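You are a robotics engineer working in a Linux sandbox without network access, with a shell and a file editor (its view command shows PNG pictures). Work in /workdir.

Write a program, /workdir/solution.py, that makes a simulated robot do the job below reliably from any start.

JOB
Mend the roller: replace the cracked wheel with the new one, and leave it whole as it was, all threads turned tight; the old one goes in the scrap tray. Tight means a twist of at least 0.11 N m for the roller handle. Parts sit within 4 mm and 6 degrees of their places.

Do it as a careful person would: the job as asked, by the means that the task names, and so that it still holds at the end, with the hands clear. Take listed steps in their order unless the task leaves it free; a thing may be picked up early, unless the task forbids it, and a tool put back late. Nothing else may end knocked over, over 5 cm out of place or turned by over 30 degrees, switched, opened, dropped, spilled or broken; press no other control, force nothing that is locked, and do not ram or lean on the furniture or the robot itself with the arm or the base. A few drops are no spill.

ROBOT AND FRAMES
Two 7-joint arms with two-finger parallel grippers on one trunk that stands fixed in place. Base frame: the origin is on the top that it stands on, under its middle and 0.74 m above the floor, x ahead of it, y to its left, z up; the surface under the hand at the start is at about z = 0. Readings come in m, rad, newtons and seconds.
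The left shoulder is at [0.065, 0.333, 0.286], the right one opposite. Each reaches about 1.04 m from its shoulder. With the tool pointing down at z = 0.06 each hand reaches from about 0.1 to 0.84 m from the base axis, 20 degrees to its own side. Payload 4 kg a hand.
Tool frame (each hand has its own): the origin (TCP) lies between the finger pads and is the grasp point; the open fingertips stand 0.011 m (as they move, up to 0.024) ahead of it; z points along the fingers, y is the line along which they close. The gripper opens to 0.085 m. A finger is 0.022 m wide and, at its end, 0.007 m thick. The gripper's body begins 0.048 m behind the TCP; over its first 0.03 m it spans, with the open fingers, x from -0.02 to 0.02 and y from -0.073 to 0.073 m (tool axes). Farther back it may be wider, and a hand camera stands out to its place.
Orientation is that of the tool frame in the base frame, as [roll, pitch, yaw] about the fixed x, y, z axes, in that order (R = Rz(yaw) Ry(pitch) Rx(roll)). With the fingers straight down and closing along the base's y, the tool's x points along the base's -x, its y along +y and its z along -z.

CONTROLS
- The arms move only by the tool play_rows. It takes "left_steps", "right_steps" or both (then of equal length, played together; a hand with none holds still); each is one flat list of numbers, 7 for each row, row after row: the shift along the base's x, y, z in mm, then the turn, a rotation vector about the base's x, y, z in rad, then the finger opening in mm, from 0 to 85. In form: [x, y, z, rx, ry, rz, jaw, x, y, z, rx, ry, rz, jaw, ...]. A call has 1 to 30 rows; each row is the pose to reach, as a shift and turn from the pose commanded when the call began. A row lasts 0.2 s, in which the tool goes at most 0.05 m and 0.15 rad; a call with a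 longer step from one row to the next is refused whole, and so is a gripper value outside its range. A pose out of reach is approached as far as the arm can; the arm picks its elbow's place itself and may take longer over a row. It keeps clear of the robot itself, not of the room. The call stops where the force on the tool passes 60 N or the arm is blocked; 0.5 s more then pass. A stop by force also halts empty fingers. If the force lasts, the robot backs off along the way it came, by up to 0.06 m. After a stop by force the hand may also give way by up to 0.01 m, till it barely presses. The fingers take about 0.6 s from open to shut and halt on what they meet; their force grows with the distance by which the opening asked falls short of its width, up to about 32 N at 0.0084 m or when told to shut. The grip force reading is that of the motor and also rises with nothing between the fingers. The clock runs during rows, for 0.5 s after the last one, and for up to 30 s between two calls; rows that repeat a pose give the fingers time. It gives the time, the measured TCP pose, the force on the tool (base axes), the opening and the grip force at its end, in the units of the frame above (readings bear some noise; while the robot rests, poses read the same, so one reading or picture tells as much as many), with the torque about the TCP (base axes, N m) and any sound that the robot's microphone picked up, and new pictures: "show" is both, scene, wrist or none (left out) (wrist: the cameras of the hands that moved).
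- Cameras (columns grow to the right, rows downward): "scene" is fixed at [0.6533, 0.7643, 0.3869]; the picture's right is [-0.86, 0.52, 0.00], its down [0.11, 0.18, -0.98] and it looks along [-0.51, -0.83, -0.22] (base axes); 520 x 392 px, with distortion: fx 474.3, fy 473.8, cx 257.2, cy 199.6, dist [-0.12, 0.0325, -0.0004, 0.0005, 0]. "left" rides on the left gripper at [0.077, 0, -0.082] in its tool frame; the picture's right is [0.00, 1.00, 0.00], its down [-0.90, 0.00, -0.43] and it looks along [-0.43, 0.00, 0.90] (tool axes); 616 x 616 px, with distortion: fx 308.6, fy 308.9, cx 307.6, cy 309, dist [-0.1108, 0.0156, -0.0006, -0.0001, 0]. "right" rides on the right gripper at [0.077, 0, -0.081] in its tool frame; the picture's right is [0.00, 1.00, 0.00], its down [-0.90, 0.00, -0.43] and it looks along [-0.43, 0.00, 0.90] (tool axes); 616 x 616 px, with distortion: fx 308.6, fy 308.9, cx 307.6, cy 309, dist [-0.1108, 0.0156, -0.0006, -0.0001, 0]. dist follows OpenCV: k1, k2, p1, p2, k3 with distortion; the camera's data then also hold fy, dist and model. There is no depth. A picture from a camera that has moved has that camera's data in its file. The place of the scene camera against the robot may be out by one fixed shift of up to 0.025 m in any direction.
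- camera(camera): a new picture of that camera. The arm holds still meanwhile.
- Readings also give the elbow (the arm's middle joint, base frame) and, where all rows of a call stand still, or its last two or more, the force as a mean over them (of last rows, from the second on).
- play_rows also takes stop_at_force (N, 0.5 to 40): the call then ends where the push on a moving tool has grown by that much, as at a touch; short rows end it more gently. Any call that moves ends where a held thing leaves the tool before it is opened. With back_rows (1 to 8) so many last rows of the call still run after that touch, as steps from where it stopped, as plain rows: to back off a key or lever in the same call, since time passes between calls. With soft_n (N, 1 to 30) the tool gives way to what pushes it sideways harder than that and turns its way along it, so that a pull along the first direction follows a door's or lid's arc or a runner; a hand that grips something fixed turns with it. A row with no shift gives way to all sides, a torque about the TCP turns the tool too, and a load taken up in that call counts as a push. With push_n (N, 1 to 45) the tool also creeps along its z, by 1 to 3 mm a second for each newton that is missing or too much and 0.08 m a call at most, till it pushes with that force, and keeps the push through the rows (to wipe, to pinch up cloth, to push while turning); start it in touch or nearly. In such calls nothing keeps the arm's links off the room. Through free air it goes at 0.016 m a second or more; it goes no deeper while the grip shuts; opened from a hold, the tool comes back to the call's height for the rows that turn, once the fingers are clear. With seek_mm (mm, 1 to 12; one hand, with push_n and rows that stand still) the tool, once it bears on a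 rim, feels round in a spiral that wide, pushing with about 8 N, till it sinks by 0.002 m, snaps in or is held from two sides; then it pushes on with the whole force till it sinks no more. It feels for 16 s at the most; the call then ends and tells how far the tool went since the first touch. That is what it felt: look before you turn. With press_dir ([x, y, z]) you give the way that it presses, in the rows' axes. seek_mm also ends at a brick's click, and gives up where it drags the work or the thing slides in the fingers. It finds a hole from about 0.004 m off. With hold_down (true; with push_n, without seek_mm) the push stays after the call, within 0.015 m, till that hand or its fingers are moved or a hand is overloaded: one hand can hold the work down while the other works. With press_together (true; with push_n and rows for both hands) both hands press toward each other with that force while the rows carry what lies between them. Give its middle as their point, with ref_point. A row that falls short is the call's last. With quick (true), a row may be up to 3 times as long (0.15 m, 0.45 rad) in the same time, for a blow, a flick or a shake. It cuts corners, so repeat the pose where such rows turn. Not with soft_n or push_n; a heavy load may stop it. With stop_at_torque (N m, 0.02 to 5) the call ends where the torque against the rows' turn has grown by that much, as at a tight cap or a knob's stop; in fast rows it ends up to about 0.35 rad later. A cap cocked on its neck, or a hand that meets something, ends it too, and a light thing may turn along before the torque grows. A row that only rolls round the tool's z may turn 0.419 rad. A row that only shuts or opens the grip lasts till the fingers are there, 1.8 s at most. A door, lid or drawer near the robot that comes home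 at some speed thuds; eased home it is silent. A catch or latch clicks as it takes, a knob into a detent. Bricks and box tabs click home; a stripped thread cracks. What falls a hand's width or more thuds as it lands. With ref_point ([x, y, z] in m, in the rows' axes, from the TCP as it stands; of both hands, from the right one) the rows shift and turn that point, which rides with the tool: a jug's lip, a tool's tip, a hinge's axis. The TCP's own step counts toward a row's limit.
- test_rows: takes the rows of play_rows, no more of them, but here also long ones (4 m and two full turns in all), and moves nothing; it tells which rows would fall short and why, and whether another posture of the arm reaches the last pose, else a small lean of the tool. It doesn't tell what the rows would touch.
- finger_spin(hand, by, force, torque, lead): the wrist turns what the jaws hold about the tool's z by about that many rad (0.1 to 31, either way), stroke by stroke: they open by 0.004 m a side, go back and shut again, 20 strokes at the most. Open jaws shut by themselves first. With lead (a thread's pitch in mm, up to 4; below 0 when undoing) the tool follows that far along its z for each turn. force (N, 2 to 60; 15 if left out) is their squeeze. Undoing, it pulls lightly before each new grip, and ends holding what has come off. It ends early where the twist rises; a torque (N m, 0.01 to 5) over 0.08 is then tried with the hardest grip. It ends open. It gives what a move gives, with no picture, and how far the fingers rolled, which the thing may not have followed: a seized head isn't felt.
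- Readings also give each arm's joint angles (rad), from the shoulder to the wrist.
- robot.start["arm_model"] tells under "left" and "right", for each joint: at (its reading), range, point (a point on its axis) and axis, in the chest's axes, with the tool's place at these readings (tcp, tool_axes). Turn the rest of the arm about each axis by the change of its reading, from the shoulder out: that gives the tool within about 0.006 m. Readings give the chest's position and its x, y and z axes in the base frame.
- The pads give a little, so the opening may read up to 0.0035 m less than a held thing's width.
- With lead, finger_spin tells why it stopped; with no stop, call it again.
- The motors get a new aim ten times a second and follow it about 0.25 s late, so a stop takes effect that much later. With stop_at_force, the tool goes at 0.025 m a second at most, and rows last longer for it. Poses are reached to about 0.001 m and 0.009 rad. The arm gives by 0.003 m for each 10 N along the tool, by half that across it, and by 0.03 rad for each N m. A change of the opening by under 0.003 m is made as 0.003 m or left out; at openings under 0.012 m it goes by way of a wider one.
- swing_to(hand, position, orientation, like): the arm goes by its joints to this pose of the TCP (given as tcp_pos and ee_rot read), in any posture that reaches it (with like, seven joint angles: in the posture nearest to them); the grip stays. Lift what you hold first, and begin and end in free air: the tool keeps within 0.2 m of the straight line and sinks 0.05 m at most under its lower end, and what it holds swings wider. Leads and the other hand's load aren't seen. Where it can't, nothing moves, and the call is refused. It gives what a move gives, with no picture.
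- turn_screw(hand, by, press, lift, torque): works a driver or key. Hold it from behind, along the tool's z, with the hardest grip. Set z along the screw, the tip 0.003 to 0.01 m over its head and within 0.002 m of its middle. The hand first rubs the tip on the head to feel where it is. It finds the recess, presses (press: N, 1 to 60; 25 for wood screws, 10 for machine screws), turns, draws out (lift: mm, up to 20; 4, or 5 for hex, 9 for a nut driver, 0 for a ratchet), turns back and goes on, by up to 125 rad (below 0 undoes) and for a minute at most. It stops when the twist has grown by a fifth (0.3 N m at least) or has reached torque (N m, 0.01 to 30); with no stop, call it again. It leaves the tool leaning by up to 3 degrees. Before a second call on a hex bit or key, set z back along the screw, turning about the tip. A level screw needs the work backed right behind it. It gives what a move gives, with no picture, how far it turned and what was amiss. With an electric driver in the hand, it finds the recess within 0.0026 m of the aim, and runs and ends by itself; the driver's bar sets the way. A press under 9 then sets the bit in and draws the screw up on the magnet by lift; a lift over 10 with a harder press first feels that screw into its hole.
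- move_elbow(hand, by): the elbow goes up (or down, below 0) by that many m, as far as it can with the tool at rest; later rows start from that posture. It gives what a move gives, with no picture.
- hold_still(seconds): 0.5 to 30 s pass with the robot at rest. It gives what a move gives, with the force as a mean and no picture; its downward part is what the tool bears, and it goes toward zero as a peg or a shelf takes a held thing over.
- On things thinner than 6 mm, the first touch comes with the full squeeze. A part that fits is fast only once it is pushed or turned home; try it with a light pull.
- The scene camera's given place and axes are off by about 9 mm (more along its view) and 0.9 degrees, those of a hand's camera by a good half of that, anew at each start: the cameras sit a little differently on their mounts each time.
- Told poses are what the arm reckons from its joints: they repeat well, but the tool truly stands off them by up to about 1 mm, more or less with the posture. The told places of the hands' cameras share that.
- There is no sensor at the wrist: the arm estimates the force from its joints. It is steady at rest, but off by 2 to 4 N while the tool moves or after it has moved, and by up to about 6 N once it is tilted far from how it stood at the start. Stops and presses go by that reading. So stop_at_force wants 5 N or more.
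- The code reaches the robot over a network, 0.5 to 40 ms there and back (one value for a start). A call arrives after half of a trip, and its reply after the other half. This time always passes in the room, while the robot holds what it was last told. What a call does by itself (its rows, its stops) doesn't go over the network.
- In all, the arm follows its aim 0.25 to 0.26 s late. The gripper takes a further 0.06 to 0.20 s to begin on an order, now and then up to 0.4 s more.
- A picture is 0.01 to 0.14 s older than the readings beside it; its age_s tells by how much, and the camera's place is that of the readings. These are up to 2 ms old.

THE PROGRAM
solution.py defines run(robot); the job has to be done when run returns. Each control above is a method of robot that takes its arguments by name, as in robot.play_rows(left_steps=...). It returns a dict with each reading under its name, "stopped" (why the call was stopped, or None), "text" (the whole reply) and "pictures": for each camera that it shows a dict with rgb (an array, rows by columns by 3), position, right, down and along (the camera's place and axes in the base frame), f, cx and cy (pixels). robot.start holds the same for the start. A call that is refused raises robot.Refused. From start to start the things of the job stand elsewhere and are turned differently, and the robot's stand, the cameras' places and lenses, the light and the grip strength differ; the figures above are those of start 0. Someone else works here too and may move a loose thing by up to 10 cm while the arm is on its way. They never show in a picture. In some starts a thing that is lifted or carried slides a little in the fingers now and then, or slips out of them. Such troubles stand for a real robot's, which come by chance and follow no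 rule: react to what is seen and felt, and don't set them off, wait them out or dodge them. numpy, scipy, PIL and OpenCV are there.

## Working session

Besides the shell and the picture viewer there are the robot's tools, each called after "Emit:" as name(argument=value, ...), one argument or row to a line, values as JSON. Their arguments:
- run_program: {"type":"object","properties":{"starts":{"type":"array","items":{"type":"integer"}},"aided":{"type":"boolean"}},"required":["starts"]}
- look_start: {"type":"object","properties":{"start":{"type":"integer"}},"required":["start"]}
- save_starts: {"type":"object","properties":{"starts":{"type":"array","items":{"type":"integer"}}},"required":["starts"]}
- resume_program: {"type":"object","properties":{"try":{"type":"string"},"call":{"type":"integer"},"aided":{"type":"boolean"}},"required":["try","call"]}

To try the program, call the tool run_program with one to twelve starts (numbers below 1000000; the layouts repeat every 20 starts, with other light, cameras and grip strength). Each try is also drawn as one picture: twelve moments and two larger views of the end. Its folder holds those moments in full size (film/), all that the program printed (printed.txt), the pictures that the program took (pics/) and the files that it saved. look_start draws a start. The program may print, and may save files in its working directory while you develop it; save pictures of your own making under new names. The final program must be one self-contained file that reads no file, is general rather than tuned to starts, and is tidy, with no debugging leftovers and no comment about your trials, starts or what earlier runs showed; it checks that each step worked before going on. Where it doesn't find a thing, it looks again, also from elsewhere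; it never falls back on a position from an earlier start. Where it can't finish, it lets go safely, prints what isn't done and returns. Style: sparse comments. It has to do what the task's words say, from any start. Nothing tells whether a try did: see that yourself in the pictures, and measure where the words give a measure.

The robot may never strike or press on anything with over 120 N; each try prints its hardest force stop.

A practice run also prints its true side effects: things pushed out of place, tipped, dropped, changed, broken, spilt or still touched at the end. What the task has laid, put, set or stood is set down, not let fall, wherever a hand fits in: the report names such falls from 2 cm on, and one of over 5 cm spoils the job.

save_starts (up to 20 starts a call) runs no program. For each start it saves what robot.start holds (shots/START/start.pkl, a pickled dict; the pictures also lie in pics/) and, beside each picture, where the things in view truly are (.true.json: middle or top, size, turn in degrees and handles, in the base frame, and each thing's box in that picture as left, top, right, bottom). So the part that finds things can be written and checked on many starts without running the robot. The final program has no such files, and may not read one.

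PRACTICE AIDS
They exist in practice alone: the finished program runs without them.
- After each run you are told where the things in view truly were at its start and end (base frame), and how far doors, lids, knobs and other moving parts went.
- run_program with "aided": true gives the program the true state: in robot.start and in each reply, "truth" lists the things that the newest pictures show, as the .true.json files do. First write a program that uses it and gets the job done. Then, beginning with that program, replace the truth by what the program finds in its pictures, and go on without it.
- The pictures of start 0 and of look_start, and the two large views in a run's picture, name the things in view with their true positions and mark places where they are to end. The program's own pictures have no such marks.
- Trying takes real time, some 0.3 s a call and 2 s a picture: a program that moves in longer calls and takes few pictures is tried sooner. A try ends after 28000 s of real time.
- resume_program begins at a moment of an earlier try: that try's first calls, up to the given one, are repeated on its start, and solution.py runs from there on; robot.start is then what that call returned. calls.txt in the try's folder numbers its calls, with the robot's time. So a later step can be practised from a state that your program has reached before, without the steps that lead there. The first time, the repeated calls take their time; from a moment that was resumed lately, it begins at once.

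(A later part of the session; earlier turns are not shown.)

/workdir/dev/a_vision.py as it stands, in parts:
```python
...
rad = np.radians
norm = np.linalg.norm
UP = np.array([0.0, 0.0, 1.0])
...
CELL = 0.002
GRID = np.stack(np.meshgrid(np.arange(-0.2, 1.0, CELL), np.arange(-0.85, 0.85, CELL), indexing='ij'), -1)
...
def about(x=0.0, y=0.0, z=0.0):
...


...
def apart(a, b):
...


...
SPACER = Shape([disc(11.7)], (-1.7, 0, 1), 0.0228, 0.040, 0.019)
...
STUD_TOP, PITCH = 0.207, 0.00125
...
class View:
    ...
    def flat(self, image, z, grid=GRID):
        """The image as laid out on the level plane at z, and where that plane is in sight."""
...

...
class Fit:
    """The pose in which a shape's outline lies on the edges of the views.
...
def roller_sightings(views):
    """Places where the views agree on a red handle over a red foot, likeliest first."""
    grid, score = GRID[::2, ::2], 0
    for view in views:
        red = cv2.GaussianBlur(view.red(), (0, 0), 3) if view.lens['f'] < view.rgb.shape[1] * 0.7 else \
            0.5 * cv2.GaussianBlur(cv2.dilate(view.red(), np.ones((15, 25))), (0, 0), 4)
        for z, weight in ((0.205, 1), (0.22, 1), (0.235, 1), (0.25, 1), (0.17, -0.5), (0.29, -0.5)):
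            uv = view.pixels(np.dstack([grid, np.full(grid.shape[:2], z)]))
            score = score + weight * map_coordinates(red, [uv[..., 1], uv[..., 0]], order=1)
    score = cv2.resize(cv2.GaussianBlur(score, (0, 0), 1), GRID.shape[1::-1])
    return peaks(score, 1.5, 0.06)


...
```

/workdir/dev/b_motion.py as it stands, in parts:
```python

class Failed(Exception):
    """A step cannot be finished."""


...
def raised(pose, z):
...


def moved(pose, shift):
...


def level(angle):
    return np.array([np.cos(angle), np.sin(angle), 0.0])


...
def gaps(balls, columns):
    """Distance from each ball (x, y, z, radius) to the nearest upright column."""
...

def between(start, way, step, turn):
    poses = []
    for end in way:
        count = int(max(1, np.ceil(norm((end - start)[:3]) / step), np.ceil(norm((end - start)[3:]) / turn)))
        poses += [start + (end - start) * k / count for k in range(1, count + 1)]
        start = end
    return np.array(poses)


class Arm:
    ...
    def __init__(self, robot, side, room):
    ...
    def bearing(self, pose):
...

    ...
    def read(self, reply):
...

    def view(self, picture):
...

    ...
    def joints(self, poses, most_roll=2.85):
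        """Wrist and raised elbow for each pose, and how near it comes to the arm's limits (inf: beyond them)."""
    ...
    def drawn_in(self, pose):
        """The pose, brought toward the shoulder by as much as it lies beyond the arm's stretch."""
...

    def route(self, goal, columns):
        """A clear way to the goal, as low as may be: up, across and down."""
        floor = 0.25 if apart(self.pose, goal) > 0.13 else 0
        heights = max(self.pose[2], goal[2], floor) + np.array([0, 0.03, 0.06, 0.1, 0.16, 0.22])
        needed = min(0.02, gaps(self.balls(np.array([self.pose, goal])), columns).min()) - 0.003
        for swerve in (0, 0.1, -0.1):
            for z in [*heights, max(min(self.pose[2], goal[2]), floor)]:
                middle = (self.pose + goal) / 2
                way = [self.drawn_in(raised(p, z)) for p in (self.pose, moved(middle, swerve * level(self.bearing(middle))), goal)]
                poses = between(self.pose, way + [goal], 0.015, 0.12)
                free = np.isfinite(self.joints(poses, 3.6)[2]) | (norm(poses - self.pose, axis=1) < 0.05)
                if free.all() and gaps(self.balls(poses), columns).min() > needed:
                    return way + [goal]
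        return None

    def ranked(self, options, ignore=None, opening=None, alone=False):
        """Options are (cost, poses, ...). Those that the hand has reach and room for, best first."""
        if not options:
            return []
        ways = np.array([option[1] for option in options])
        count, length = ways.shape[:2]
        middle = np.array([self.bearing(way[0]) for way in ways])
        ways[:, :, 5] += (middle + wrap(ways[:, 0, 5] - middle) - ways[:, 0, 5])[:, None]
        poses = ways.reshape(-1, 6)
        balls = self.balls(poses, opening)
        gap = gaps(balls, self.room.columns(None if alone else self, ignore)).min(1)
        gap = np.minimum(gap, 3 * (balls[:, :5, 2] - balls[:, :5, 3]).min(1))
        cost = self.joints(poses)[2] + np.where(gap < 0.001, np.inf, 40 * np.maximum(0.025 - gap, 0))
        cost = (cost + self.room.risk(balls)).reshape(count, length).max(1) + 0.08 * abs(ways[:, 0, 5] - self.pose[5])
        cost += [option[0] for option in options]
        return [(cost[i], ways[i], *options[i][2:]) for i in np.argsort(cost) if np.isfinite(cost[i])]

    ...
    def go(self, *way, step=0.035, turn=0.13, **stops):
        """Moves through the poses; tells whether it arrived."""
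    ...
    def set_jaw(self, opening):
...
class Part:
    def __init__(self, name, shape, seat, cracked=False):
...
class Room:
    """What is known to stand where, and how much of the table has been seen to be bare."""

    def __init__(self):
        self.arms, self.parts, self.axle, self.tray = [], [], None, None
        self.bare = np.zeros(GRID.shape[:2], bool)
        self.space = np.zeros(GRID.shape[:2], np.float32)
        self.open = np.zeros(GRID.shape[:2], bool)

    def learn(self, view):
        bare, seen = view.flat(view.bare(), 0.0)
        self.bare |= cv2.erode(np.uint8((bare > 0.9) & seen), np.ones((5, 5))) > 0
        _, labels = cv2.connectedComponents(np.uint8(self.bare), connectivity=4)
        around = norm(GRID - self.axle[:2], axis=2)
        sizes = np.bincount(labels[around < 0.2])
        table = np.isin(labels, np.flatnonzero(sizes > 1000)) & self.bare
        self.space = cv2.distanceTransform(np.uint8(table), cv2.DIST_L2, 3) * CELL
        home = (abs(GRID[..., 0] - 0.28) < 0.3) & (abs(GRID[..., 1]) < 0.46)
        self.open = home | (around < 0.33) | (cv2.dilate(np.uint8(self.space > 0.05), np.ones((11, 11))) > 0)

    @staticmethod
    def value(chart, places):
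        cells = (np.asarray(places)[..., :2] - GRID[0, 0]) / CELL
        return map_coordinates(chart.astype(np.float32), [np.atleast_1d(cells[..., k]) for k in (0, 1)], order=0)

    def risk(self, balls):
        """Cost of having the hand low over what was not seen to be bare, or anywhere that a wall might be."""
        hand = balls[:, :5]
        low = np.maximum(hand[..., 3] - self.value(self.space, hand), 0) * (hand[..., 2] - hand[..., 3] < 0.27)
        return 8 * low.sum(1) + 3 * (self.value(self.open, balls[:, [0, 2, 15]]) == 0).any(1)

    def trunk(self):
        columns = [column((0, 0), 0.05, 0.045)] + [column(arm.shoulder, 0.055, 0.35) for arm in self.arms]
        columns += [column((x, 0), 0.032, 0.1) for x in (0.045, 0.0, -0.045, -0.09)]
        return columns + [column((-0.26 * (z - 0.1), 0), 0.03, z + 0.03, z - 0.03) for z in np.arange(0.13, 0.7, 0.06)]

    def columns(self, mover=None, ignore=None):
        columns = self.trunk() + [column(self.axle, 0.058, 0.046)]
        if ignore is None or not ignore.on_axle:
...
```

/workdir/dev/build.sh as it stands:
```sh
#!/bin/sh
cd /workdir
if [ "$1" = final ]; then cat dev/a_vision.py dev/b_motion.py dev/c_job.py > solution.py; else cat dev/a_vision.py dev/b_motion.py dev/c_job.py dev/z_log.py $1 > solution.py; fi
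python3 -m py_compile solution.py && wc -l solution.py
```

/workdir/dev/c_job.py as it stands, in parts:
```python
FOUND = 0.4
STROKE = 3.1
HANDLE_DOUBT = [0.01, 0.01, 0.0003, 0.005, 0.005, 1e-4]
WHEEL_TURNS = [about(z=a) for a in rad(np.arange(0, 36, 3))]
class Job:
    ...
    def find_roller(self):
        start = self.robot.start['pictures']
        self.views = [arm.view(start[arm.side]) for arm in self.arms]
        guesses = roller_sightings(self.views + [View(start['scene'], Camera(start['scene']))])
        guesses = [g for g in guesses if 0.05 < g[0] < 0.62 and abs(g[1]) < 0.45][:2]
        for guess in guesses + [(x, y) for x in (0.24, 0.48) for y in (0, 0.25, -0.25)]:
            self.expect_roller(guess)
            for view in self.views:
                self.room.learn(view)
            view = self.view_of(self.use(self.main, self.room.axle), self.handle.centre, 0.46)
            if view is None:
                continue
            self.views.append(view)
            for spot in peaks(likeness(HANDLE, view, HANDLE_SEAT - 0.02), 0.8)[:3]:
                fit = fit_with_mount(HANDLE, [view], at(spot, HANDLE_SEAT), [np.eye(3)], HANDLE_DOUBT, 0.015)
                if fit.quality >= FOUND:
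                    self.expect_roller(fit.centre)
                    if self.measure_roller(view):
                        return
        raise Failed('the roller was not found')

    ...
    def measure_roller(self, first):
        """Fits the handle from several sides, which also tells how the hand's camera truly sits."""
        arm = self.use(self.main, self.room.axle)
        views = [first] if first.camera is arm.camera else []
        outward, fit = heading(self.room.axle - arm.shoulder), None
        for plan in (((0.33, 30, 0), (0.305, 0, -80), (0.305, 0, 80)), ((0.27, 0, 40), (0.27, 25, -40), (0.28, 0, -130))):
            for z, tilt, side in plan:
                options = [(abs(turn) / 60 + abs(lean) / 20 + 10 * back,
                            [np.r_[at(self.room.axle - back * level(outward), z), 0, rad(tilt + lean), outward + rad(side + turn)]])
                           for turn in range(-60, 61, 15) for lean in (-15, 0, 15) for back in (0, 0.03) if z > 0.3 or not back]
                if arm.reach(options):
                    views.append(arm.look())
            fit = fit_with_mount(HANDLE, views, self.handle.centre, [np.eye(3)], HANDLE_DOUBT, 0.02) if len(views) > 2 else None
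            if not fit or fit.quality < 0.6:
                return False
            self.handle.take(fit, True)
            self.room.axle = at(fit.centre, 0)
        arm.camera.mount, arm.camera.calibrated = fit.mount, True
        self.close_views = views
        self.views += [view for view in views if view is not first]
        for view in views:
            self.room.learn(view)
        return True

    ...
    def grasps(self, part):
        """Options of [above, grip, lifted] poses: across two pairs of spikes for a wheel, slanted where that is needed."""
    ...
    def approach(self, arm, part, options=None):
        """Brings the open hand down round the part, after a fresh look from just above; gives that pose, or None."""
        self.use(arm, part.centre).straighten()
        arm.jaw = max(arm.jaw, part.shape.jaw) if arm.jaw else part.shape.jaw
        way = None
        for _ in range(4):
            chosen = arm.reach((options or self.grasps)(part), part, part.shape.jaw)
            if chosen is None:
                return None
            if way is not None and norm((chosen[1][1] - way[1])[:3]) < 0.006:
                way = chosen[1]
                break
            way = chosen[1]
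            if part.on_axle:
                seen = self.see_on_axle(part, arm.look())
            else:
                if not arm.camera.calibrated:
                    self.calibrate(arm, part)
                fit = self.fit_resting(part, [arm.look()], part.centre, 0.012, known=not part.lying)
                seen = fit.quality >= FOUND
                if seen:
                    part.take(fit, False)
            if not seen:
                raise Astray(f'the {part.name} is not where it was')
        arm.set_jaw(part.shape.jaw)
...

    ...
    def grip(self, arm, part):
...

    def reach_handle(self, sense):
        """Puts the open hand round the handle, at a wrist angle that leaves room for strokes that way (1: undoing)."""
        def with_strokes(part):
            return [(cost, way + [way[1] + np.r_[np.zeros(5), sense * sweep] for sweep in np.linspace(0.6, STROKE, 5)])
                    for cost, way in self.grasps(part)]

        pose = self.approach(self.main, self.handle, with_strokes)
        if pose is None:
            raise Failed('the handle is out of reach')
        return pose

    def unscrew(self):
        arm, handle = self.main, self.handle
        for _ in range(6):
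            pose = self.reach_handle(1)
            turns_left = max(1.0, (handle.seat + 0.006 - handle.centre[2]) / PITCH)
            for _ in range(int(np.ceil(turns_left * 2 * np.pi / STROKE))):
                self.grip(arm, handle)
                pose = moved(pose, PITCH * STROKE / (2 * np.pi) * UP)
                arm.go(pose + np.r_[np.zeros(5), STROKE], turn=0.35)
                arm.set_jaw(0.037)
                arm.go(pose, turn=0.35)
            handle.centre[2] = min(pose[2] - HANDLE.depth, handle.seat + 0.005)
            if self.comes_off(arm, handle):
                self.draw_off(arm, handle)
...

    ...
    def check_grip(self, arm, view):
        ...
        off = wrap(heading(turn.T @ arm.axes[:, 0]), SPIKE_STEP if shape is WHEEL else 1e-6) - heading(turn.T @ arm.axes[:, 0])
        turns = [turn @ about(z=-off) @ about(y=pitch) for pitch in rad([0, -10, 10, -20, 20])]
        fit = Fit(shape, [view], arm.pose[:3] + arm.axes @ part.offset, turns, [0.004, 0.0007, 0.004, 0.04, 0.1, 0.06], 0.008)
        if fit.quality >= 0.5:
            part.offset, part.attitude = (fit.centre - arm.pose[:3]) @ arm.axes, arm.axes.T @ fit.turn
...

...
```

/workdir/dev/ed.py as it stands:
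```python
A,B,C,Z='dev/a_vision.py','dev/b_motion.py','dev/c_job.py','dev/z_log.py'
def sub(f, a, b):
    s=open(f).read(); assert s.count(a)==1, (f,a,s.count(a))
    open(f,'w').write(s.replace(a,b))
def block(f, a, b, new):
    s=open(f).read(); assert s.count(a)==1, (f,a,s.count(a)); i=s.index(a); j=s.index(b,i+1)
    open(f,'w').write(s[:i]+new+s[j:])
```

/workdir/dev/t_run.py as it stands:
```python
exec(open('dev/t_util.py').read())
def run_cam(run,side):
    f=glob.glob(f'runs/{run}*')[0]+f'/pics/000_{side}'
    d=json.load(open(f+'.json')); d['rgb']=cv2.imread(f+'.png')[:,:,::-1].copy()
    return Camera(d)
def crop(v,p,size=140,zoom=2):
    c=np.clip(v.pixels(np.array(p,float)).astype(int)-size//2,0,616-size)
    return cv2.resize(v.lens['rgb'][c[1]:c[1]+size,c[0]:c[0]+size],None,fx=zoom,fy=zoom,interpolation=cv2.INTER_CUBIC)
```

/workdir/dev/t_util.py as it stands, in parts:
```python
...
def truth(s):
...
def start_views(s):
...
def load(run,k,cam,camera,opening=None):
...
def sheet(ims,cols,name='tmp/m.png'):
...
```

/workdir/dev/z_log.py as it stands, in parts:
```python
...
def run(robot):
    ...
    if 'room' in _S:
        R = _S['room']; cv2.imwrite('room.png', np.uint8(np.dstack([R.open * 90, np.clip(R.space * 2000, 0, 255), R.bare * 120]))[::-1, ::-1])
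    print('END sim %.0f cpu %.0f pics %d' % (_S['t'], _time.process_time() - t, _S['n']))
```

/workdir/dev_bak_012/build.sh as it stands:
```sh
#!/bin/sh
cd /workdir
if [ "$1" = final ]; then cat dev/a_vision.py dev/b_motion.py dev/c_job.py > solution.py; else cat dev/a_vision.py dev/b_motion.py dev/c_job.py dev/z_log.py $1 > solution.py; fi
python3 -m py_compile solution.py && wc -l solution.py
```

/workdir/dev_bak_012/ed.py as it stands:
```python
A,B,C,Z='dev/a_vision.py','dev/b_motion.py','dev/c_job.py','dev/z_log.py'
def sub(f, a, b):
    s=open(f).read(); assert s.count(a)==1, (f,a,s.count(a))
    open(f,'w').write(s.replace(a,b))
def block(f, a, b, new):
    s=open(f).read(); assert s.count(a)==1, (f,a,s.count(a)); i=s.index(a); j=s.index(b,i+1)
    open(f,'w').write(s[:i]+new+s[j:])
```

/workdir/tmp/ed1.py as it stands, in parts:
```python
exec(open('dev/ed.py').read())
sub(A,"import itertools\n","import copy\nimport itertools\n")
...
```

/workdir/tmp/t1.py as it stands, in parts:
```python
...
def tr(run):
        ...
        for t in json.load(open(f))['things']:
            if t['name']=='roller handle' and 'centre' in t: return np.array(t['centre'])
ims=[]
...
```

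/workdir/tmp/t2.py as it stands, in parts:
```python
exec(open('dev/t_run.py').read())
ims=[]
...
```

View /workdir/tmp/m.png

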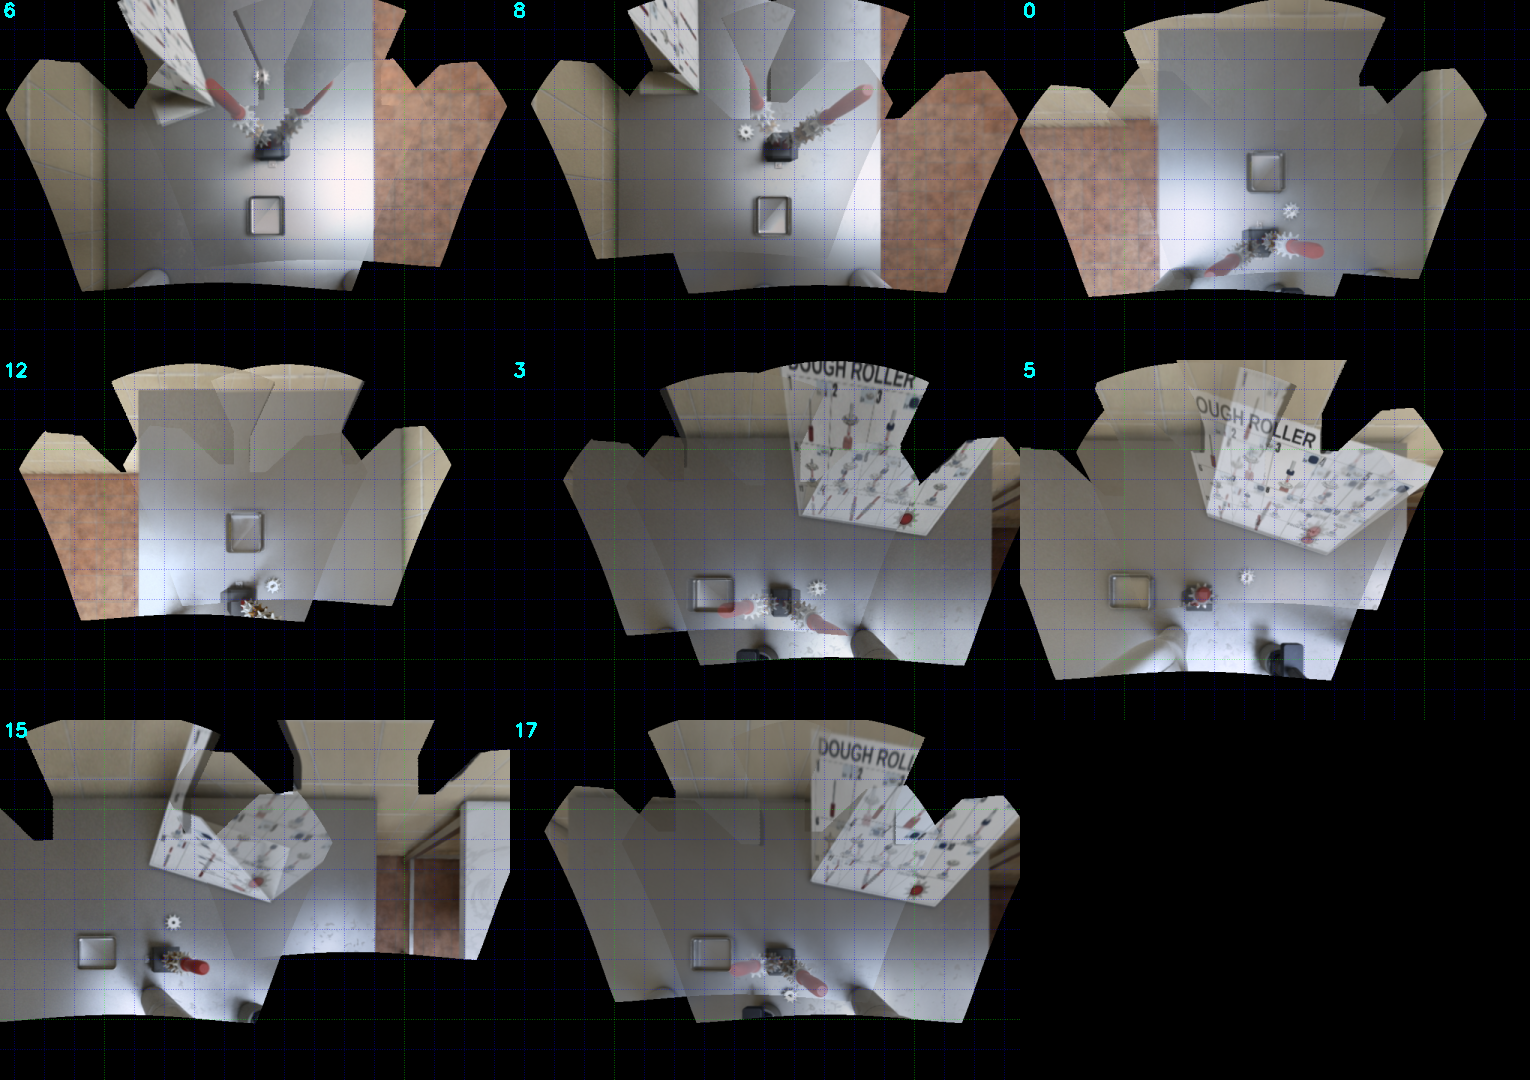

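```bash
cd /workdir; cat > tmp/ed2.py <<'EOF'
exec(open('dev/ed.py').read())
block(B,'''    def __init__(self):
        self.arms, self.parts, self.axle''','''    def trunk(self):''','''    def __init__(self):
        self.arms, self.parts, self.axle, self.tray = [], [], None, None
        self.bare = np.zeros(GRID.shape[:2], bool)
        self.space = self.to_walls = self.to_clutter = np.zeros(GRID.shape[:2], np.float32)

    def learn(self, view):
        """Charts the distances to the end of the bare table, to where a wall might be, and to big hidden patches."""
        bare, seen = view.flat(view.bare(), 0.0)
        self.bare |= cv2.erode(np.uint8((bare > 0.9) & seen), np.ones((5, 5))) > 0
        _, labels = cv2.connectedComponents(np.uint8(self.bare), connectivity=4)
        sizes = np.bincount(labels[norm(GRID - self.axle[:2], axis=2) < 0.2])
        table = np.isin(labels, np.flatnonzero(sizes > 1000)) & self.bare
        self.space = depth_in(table)
        self.to_clutter = depth_in(depth_in(~table) < 0.08) - 0.08
        free = np.uint8((abs(GRID - (0.22, 0)) < ELBOW_ROOM).all(2) | (self.space > 0.05))
        cv2.fillConvexPoly(free, cv2.convexHull(cv2.findNonZero(free)), 1)
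        self.to_walls = depth_in(free > 0) - depth_in(free == 0)

    @staticmethod
    def value(chart, places):
        cells = (np.asarray(places)[..., :2] - GRID[0, 0]) / CELL
        return map_coordinates(chart, [np.atleast_1d(cells[..., k]) for k in (0, 1)], order=0, mode='nearest')

    def leeway(self, balls):
        """For each pose, the gaps to where a wall might be and to whatever big thing hides the table."""
        wall = self.value(self.to_walls, balls) + 0.03
        clutter = np.maximum(self.value(self.to_clutter, balls), balls[..., 2] - CLUTTER_TOP)
        return (np.dstack([wall, clutter]) - balls[..., 3:]).min(1)

    def risk(self, balls):
        hand = balls[:, :5]
        low = np.maximum(hand[..., 3] - self.value(self.space, hand), 0) * (hand[..., 2] - hand[..., 3] < CLUTTER_TOP)
        return 8 * low.sum(1) + 35 * np.maximum(0.03 - self.leeway(balls), 0).sum(1)

''')
sub(B,'''class Failed(Exception):''','''ELBOW_ROOM = (0.33, 0.44)
CLUTTER_TOP = 0.27


class Failed(Exception):''')
sub(B,'''def between(start''','''def depth_in(region):
    return cv2.distanceTransform(np.uint8(region), cv2.DIST_L2, 5) * np.float32(CELL)


def between(start''')
block(B,'''    def route(self, goal, columns):''','''    def ranked(self''','''    def route(self, goal, columns):
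        """A clear way to the goal, as low as may be: up, across and down. Unseen places are avoided as far as possible."""
        floor = 0.25 if apart(self.pose, goal) > 0.13 else 0
        heights = max(self.pose[2], goal[2], floor) + np.array([0, 0.03, 0.06, 0.1, 0.16, 0.22])
        ends = self.balls(np.array([self.pose, goal]))
        needed, wanted = min(0.02, gaps(ends, columns).min()) - 0.003, np.minimum(0.03, self.room.leeway(ends).min(0)) - 0.006
        best, least = None, np.inf
        for swerve in (0, -0.1, 0.1):
            for z in [*heights, max(min(self.pose[2], goal[2]), floor)]:
                middle = (self.pose + goal) / 2
                way = [self.drawn_in(raised(p, z)) for p in (self.pose, moved(middle, swerve * level(self.bearing(middle))), goal)]
                poses = between(self.pose, way + [goal], 0.015, 0.12)
                balls = self.balls(poses)
                free = np.isfinite(self.joints(poses, 3.6)[2]) | (norm(poses - self.pose, axis=1) < 0.05)
                lack = np.maximum(wanted - self.room.leeway(balls).min(0), 0).sum()
                if lack < least and free.all() and gaps(balls, columns).min() > needed:
                    best, least = way + [goal], lack - 0.005
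                if least < 0:
                    return best
        return best

''')
sub(C,"arm.jaw = max(arm.jaw, part.shape.jaw) if arm.jaw else part.shape.jaw\n        way = None","arm.jaw, way = part.shape.jaw, None")
sub(C,"STROKE = 3.1\n","")
block(C,'''    def reach_handle(self, sense):''','''            handle.centre[2] = min(''','''    def reach_handle(self, sense):
        """Puts the open hand round the handle; gives that pose and the stroke there is room for (sense 1: undoing)."""
        def with_stroke(part):
            return [(cost, way + [rolled(way[1], sense * angle) for angle in np.linspace(0.6, stroke, 5)])
                    for cost, way in self.grasps(part)]

        for stroke in (3.1, 2.1, 1.2):
            pose = self.approach(self.main, self.handle, with_stroke)
            if pose is not None:
                return pose, stroke
        raise Failed('the handle is out of reach')

    def unscrew(self):
        arm, handle = self.main, self.handle
        for _ in range(6):
            pose, stroke = self.reach_handle(1)
            turns_left = max(1.0, (handle.seat + 0.006 - handle.centre[2]) / PITCH)
            for _ in range(int(np.ceil(turns_left * 2 * np.pi / stroke))):
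                self.grip(arm, handle)
                pose = moved(pose, PITCH * stroke / (2 * np.pi) * UP)
                arm.go(rolled(pose, stroke), turn=0.35)
                arm.set_jaw(0.037)
                arm.go(pose, turn=0.35)
''')
sub(B,'''def level(angle):''','''def rolled(pose, angle):
    return np.r_[pose[:5], pose[5] + angle]


def level(angle):''')
sub(C,'''        turns = [turn @ about(z=-off) @ about(y=pitch) for pitch in rad([0, -10, 10, -20, 20])]
        fit = Fit(shape, [view], arm.pose[:3] + arm.axes @ part.offset, turns, [0.004, 0.0007, 0.004, 0.04, 0.1, 0.06], 0.008)
''','''        pitches, doubt = ([0], 0.02) if shape is SPACER else ([0, -10, 10, -20, 20], 0.1)
        turns = [turn @ about(z=-off) @ about(y=pitch) for pitch in rad(pitches)]
        fit = Fit(shape, [view], arm.pose[:3] + arm.axes @ part.offset, turns, [0.004, 0.0007, 0.004, 0.04, doubt, 0.06], 0.008)
''')
sub(Z,"np.dstack([R.open * 90, np.clip(R.space * 2000, 0, 255), R.bare * 120])","np.dstack([(R.to_walls > 0) * 120, np.clip(R.space * 2000, 0, 200) + R.bare * 50, (R.to_clutter < 0) * 160])")
EOF
python3 tmp/ed2.py; dev/build.sh
cat > tmp/t3.py <<'EOF'
exec(open('dev/t_run.py').read()); exec(open('dev/b_motion.py').read())
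ims=[]
def show(R,V,name):
    out=np.zeros(GRID.shape[:2]+(3,),np.float32); n=np.zeros(GRID.shape[:2])
    for v in V:
        im,seen=v.flat(v.rgb,0.0); out+=im*seen[...,None]; n+=seen
    out=np.ascontiguousarray(np.uint8(np.clip(out/np.maximum(n,1)[...,None],0,255)))
    for m,c in ((R.to_walls>0,(255,0,0)),(R.to_clutter<0,(0,80,255)),(R.space>0,(0,255,0))):
        cs,_=cv2.findContours(np.uint8(m),cv2.RETR_LIST,cv2.CHAIN_APPROX_NONE); cv2.drawContours(out,cs,-1,c,3 if c[1]<255 else 1)
    out=cv2.resize(out[::-1,::-1],None,fx=0.36,fy=0.36,interpolation=cv2.INTER_AREA); cv2.putText(out,name,(3,16),0,0.6,(0,255,255),2); ims.append(out)
for s in range(20):
    V=start_views(s); R=Room(); R.axle=truth(s)['roller handle']
    t=time.time()
    for k in ('left','right'): R.learn(V[k])
    show(R,[V['left'],V['right']],str(s))
print(time.time()-t)
for s in (21,22,24,25,26,27,28,32,34,36):
    run='012_start%d'%s; V=[load(run,0,k,run_cam(run,k),0.085) for k in ('left','right')]; R=Room(); R.axle=truth(s%20)['roller handle']
    for v in V: R.learn(v)
    show(R,V,str(s))
sheet(ims,5)
EOF
python3 tmp/t3.py
```

```text
1496 solution.py
0.6100709438323975
```

View /workdir/tmp/m.png

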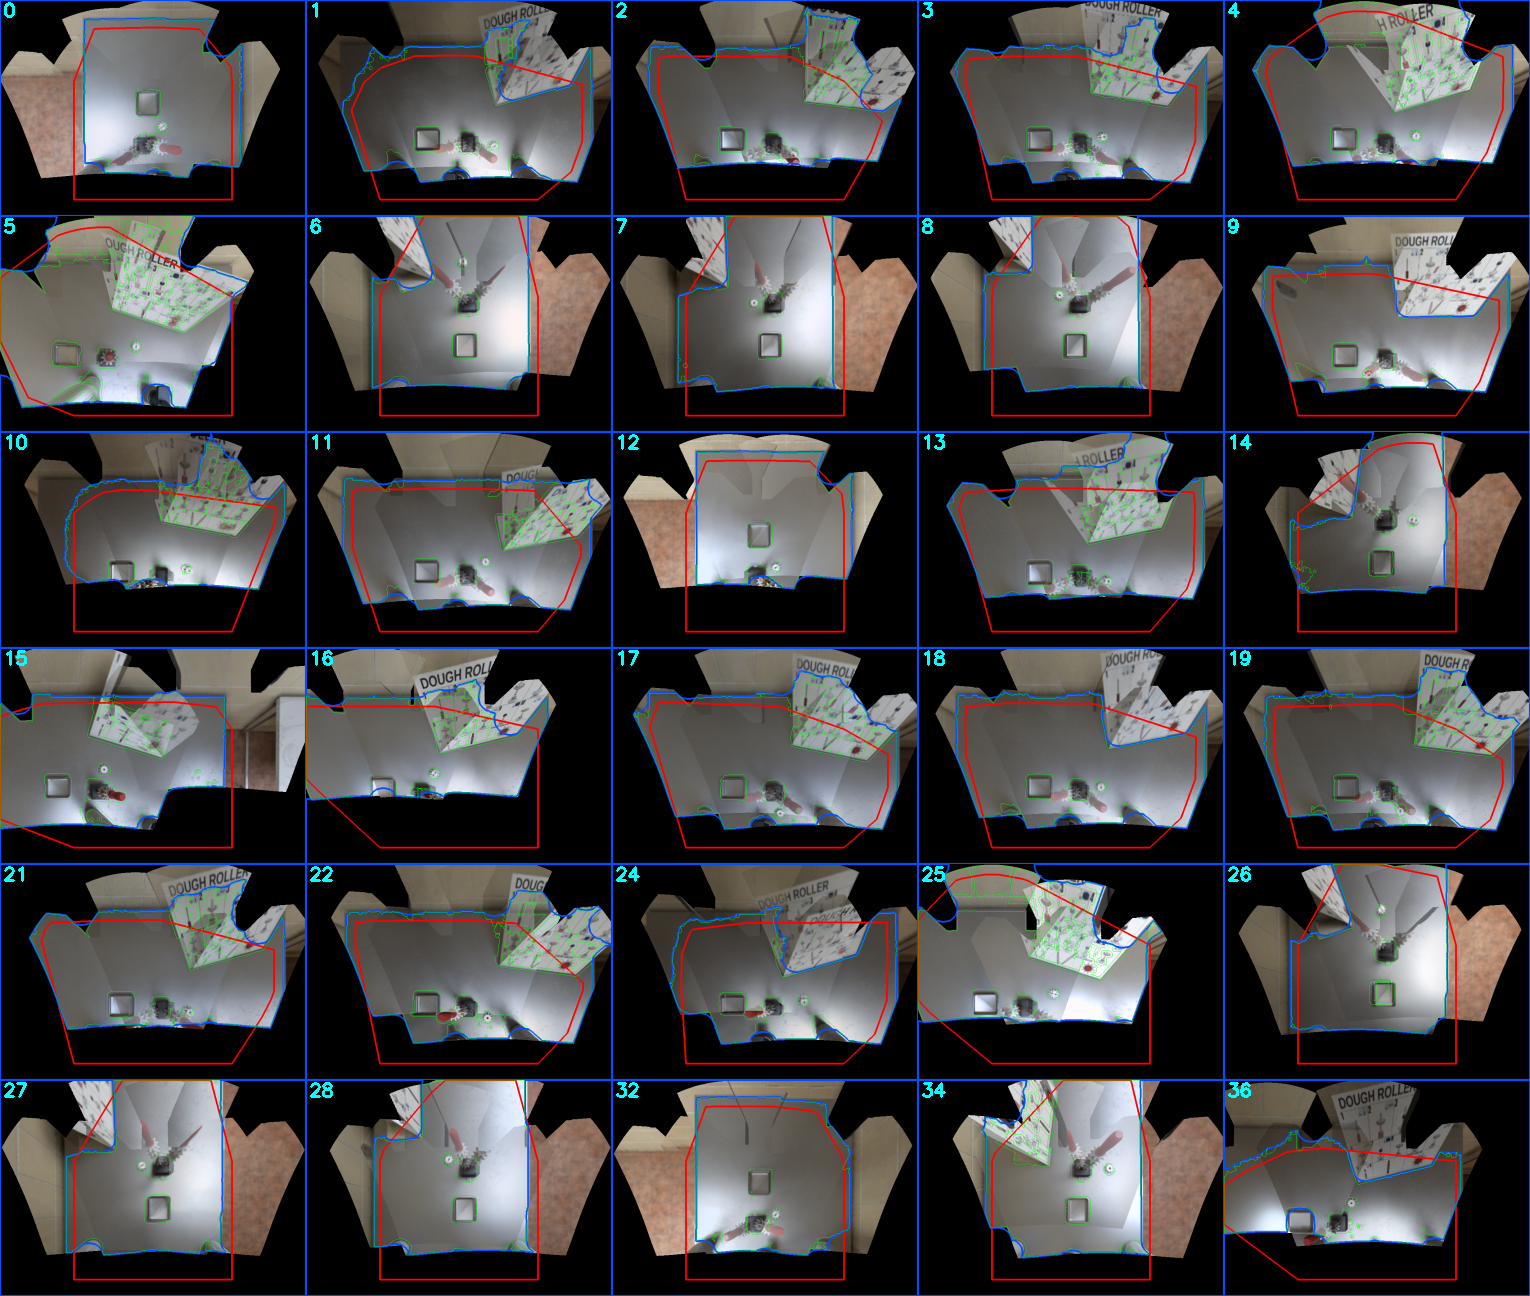

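```bash
cd /workdir; cat > tmp/ed3.py <<'EOF'
exec(open('dev/ed.py').read())
block(B,'''        self.bare |= cv2.erode(np.uint8((bare''','''        free = np.uint8(''','''        _, labels = cv2.connectedComponents(np.uint8(depth_in((bare > 0.9) & seen) > 0.026))
        shared = np.bincount(labels[self.bare | (norm(GRID - self.axle[:2], axis=2) < 0.2)])
        self.bare |= depth_in(~np.isin(labels, np.flatnonzero(shared > 600)) | (labels == 0)) < 0.023
        self.space = depth_in(self.bare)
        self.to_clutter = depth_in(depth_in(~self.bare) < 0.08) - 0.08
''')
EOF
python3 tmp/ed3.py; python3 tmp/t3.py
```

```text
0.5069880485534668
```

View /workdir/tmp/m.png

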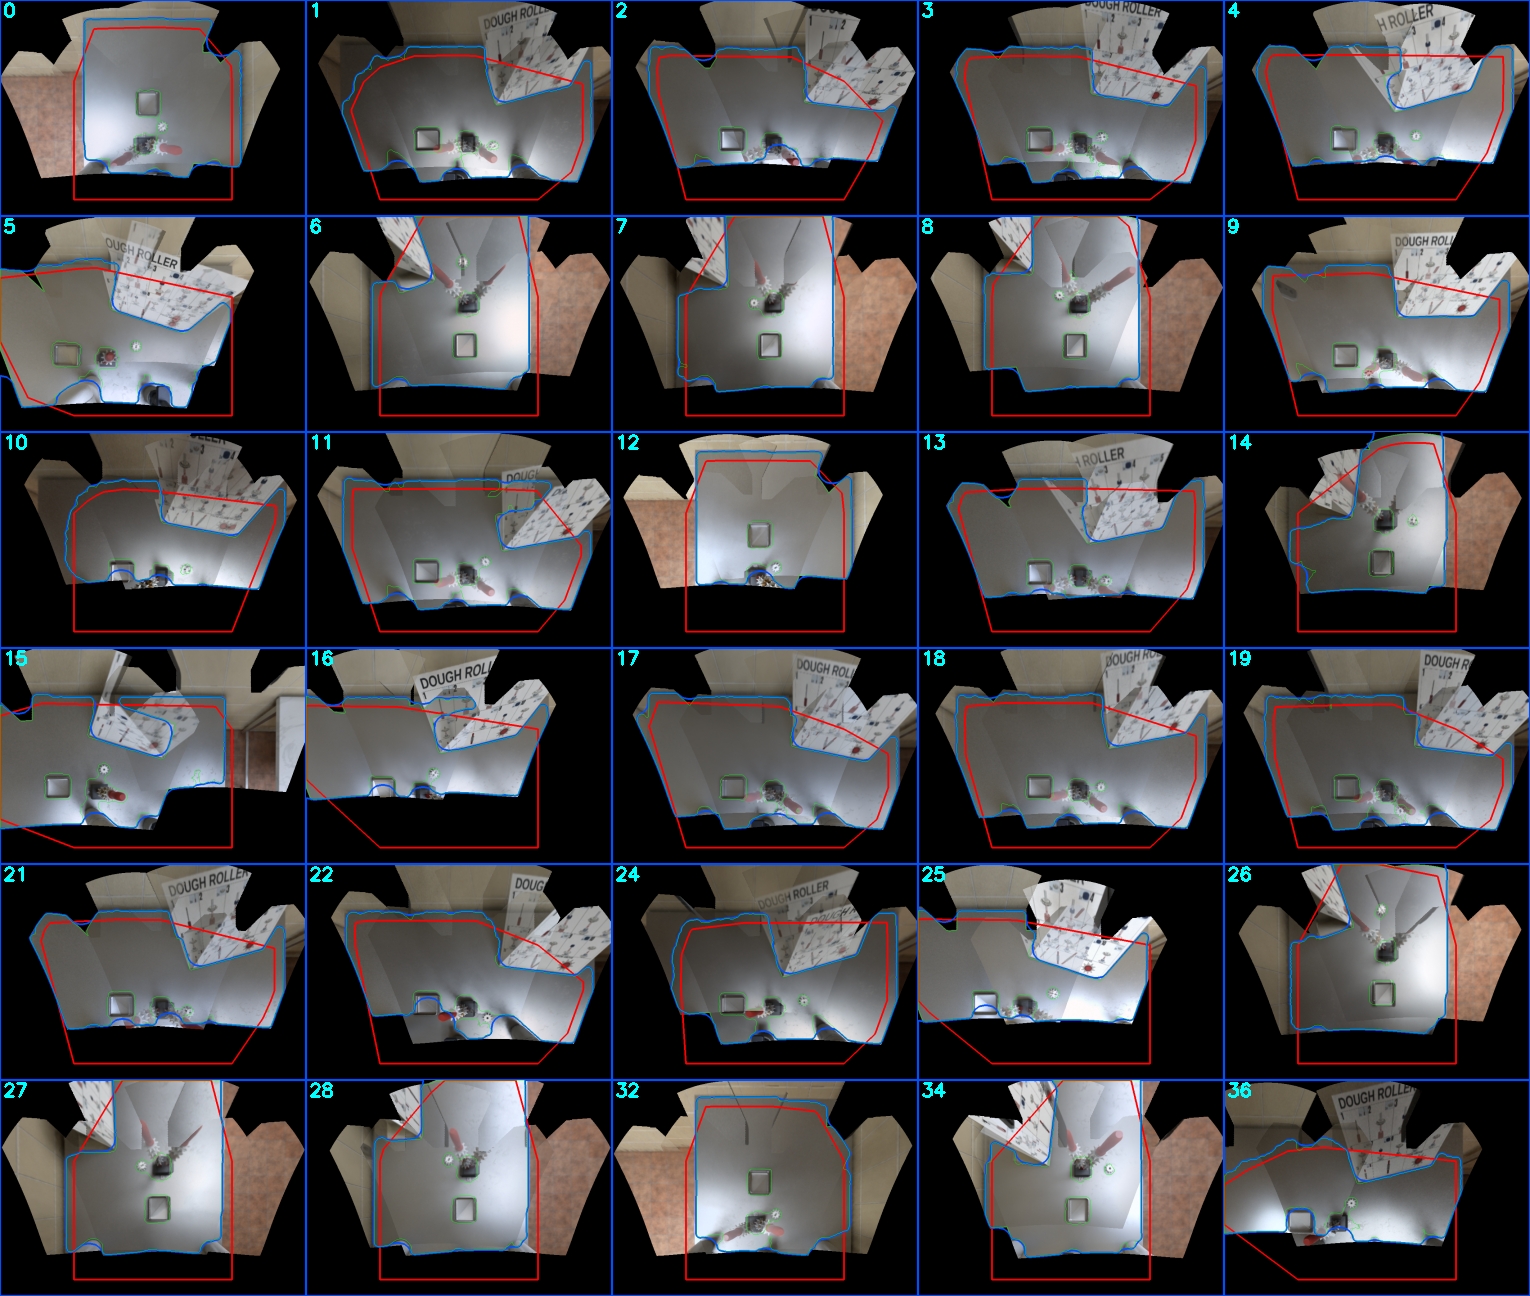

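```bash
cd /workdir; python3 - <<'EOF'
exec(open('dev/ed.py').read())
sub(B,"depth_in(depth_in(~self.bare) < 0.08) - 0.08","depth_in(depth_in(~self.bare) < 0.074) - 0.074")
sub(C,'''            self.views.append(view)
            for spot in''','''            self.views.append(view)
            self.room.learn(view)
            for spot in''')
sub(C,'''        self.views += [view for view in views if view is not first]
        for view in views:
            self.room.learn(view)
''','''        for view in views:
            if view is not first:
                self.views.append(view)
                self.room.learn(view)
''')
EOF
dev/build.sh
```

```text
1497 solution.py
```

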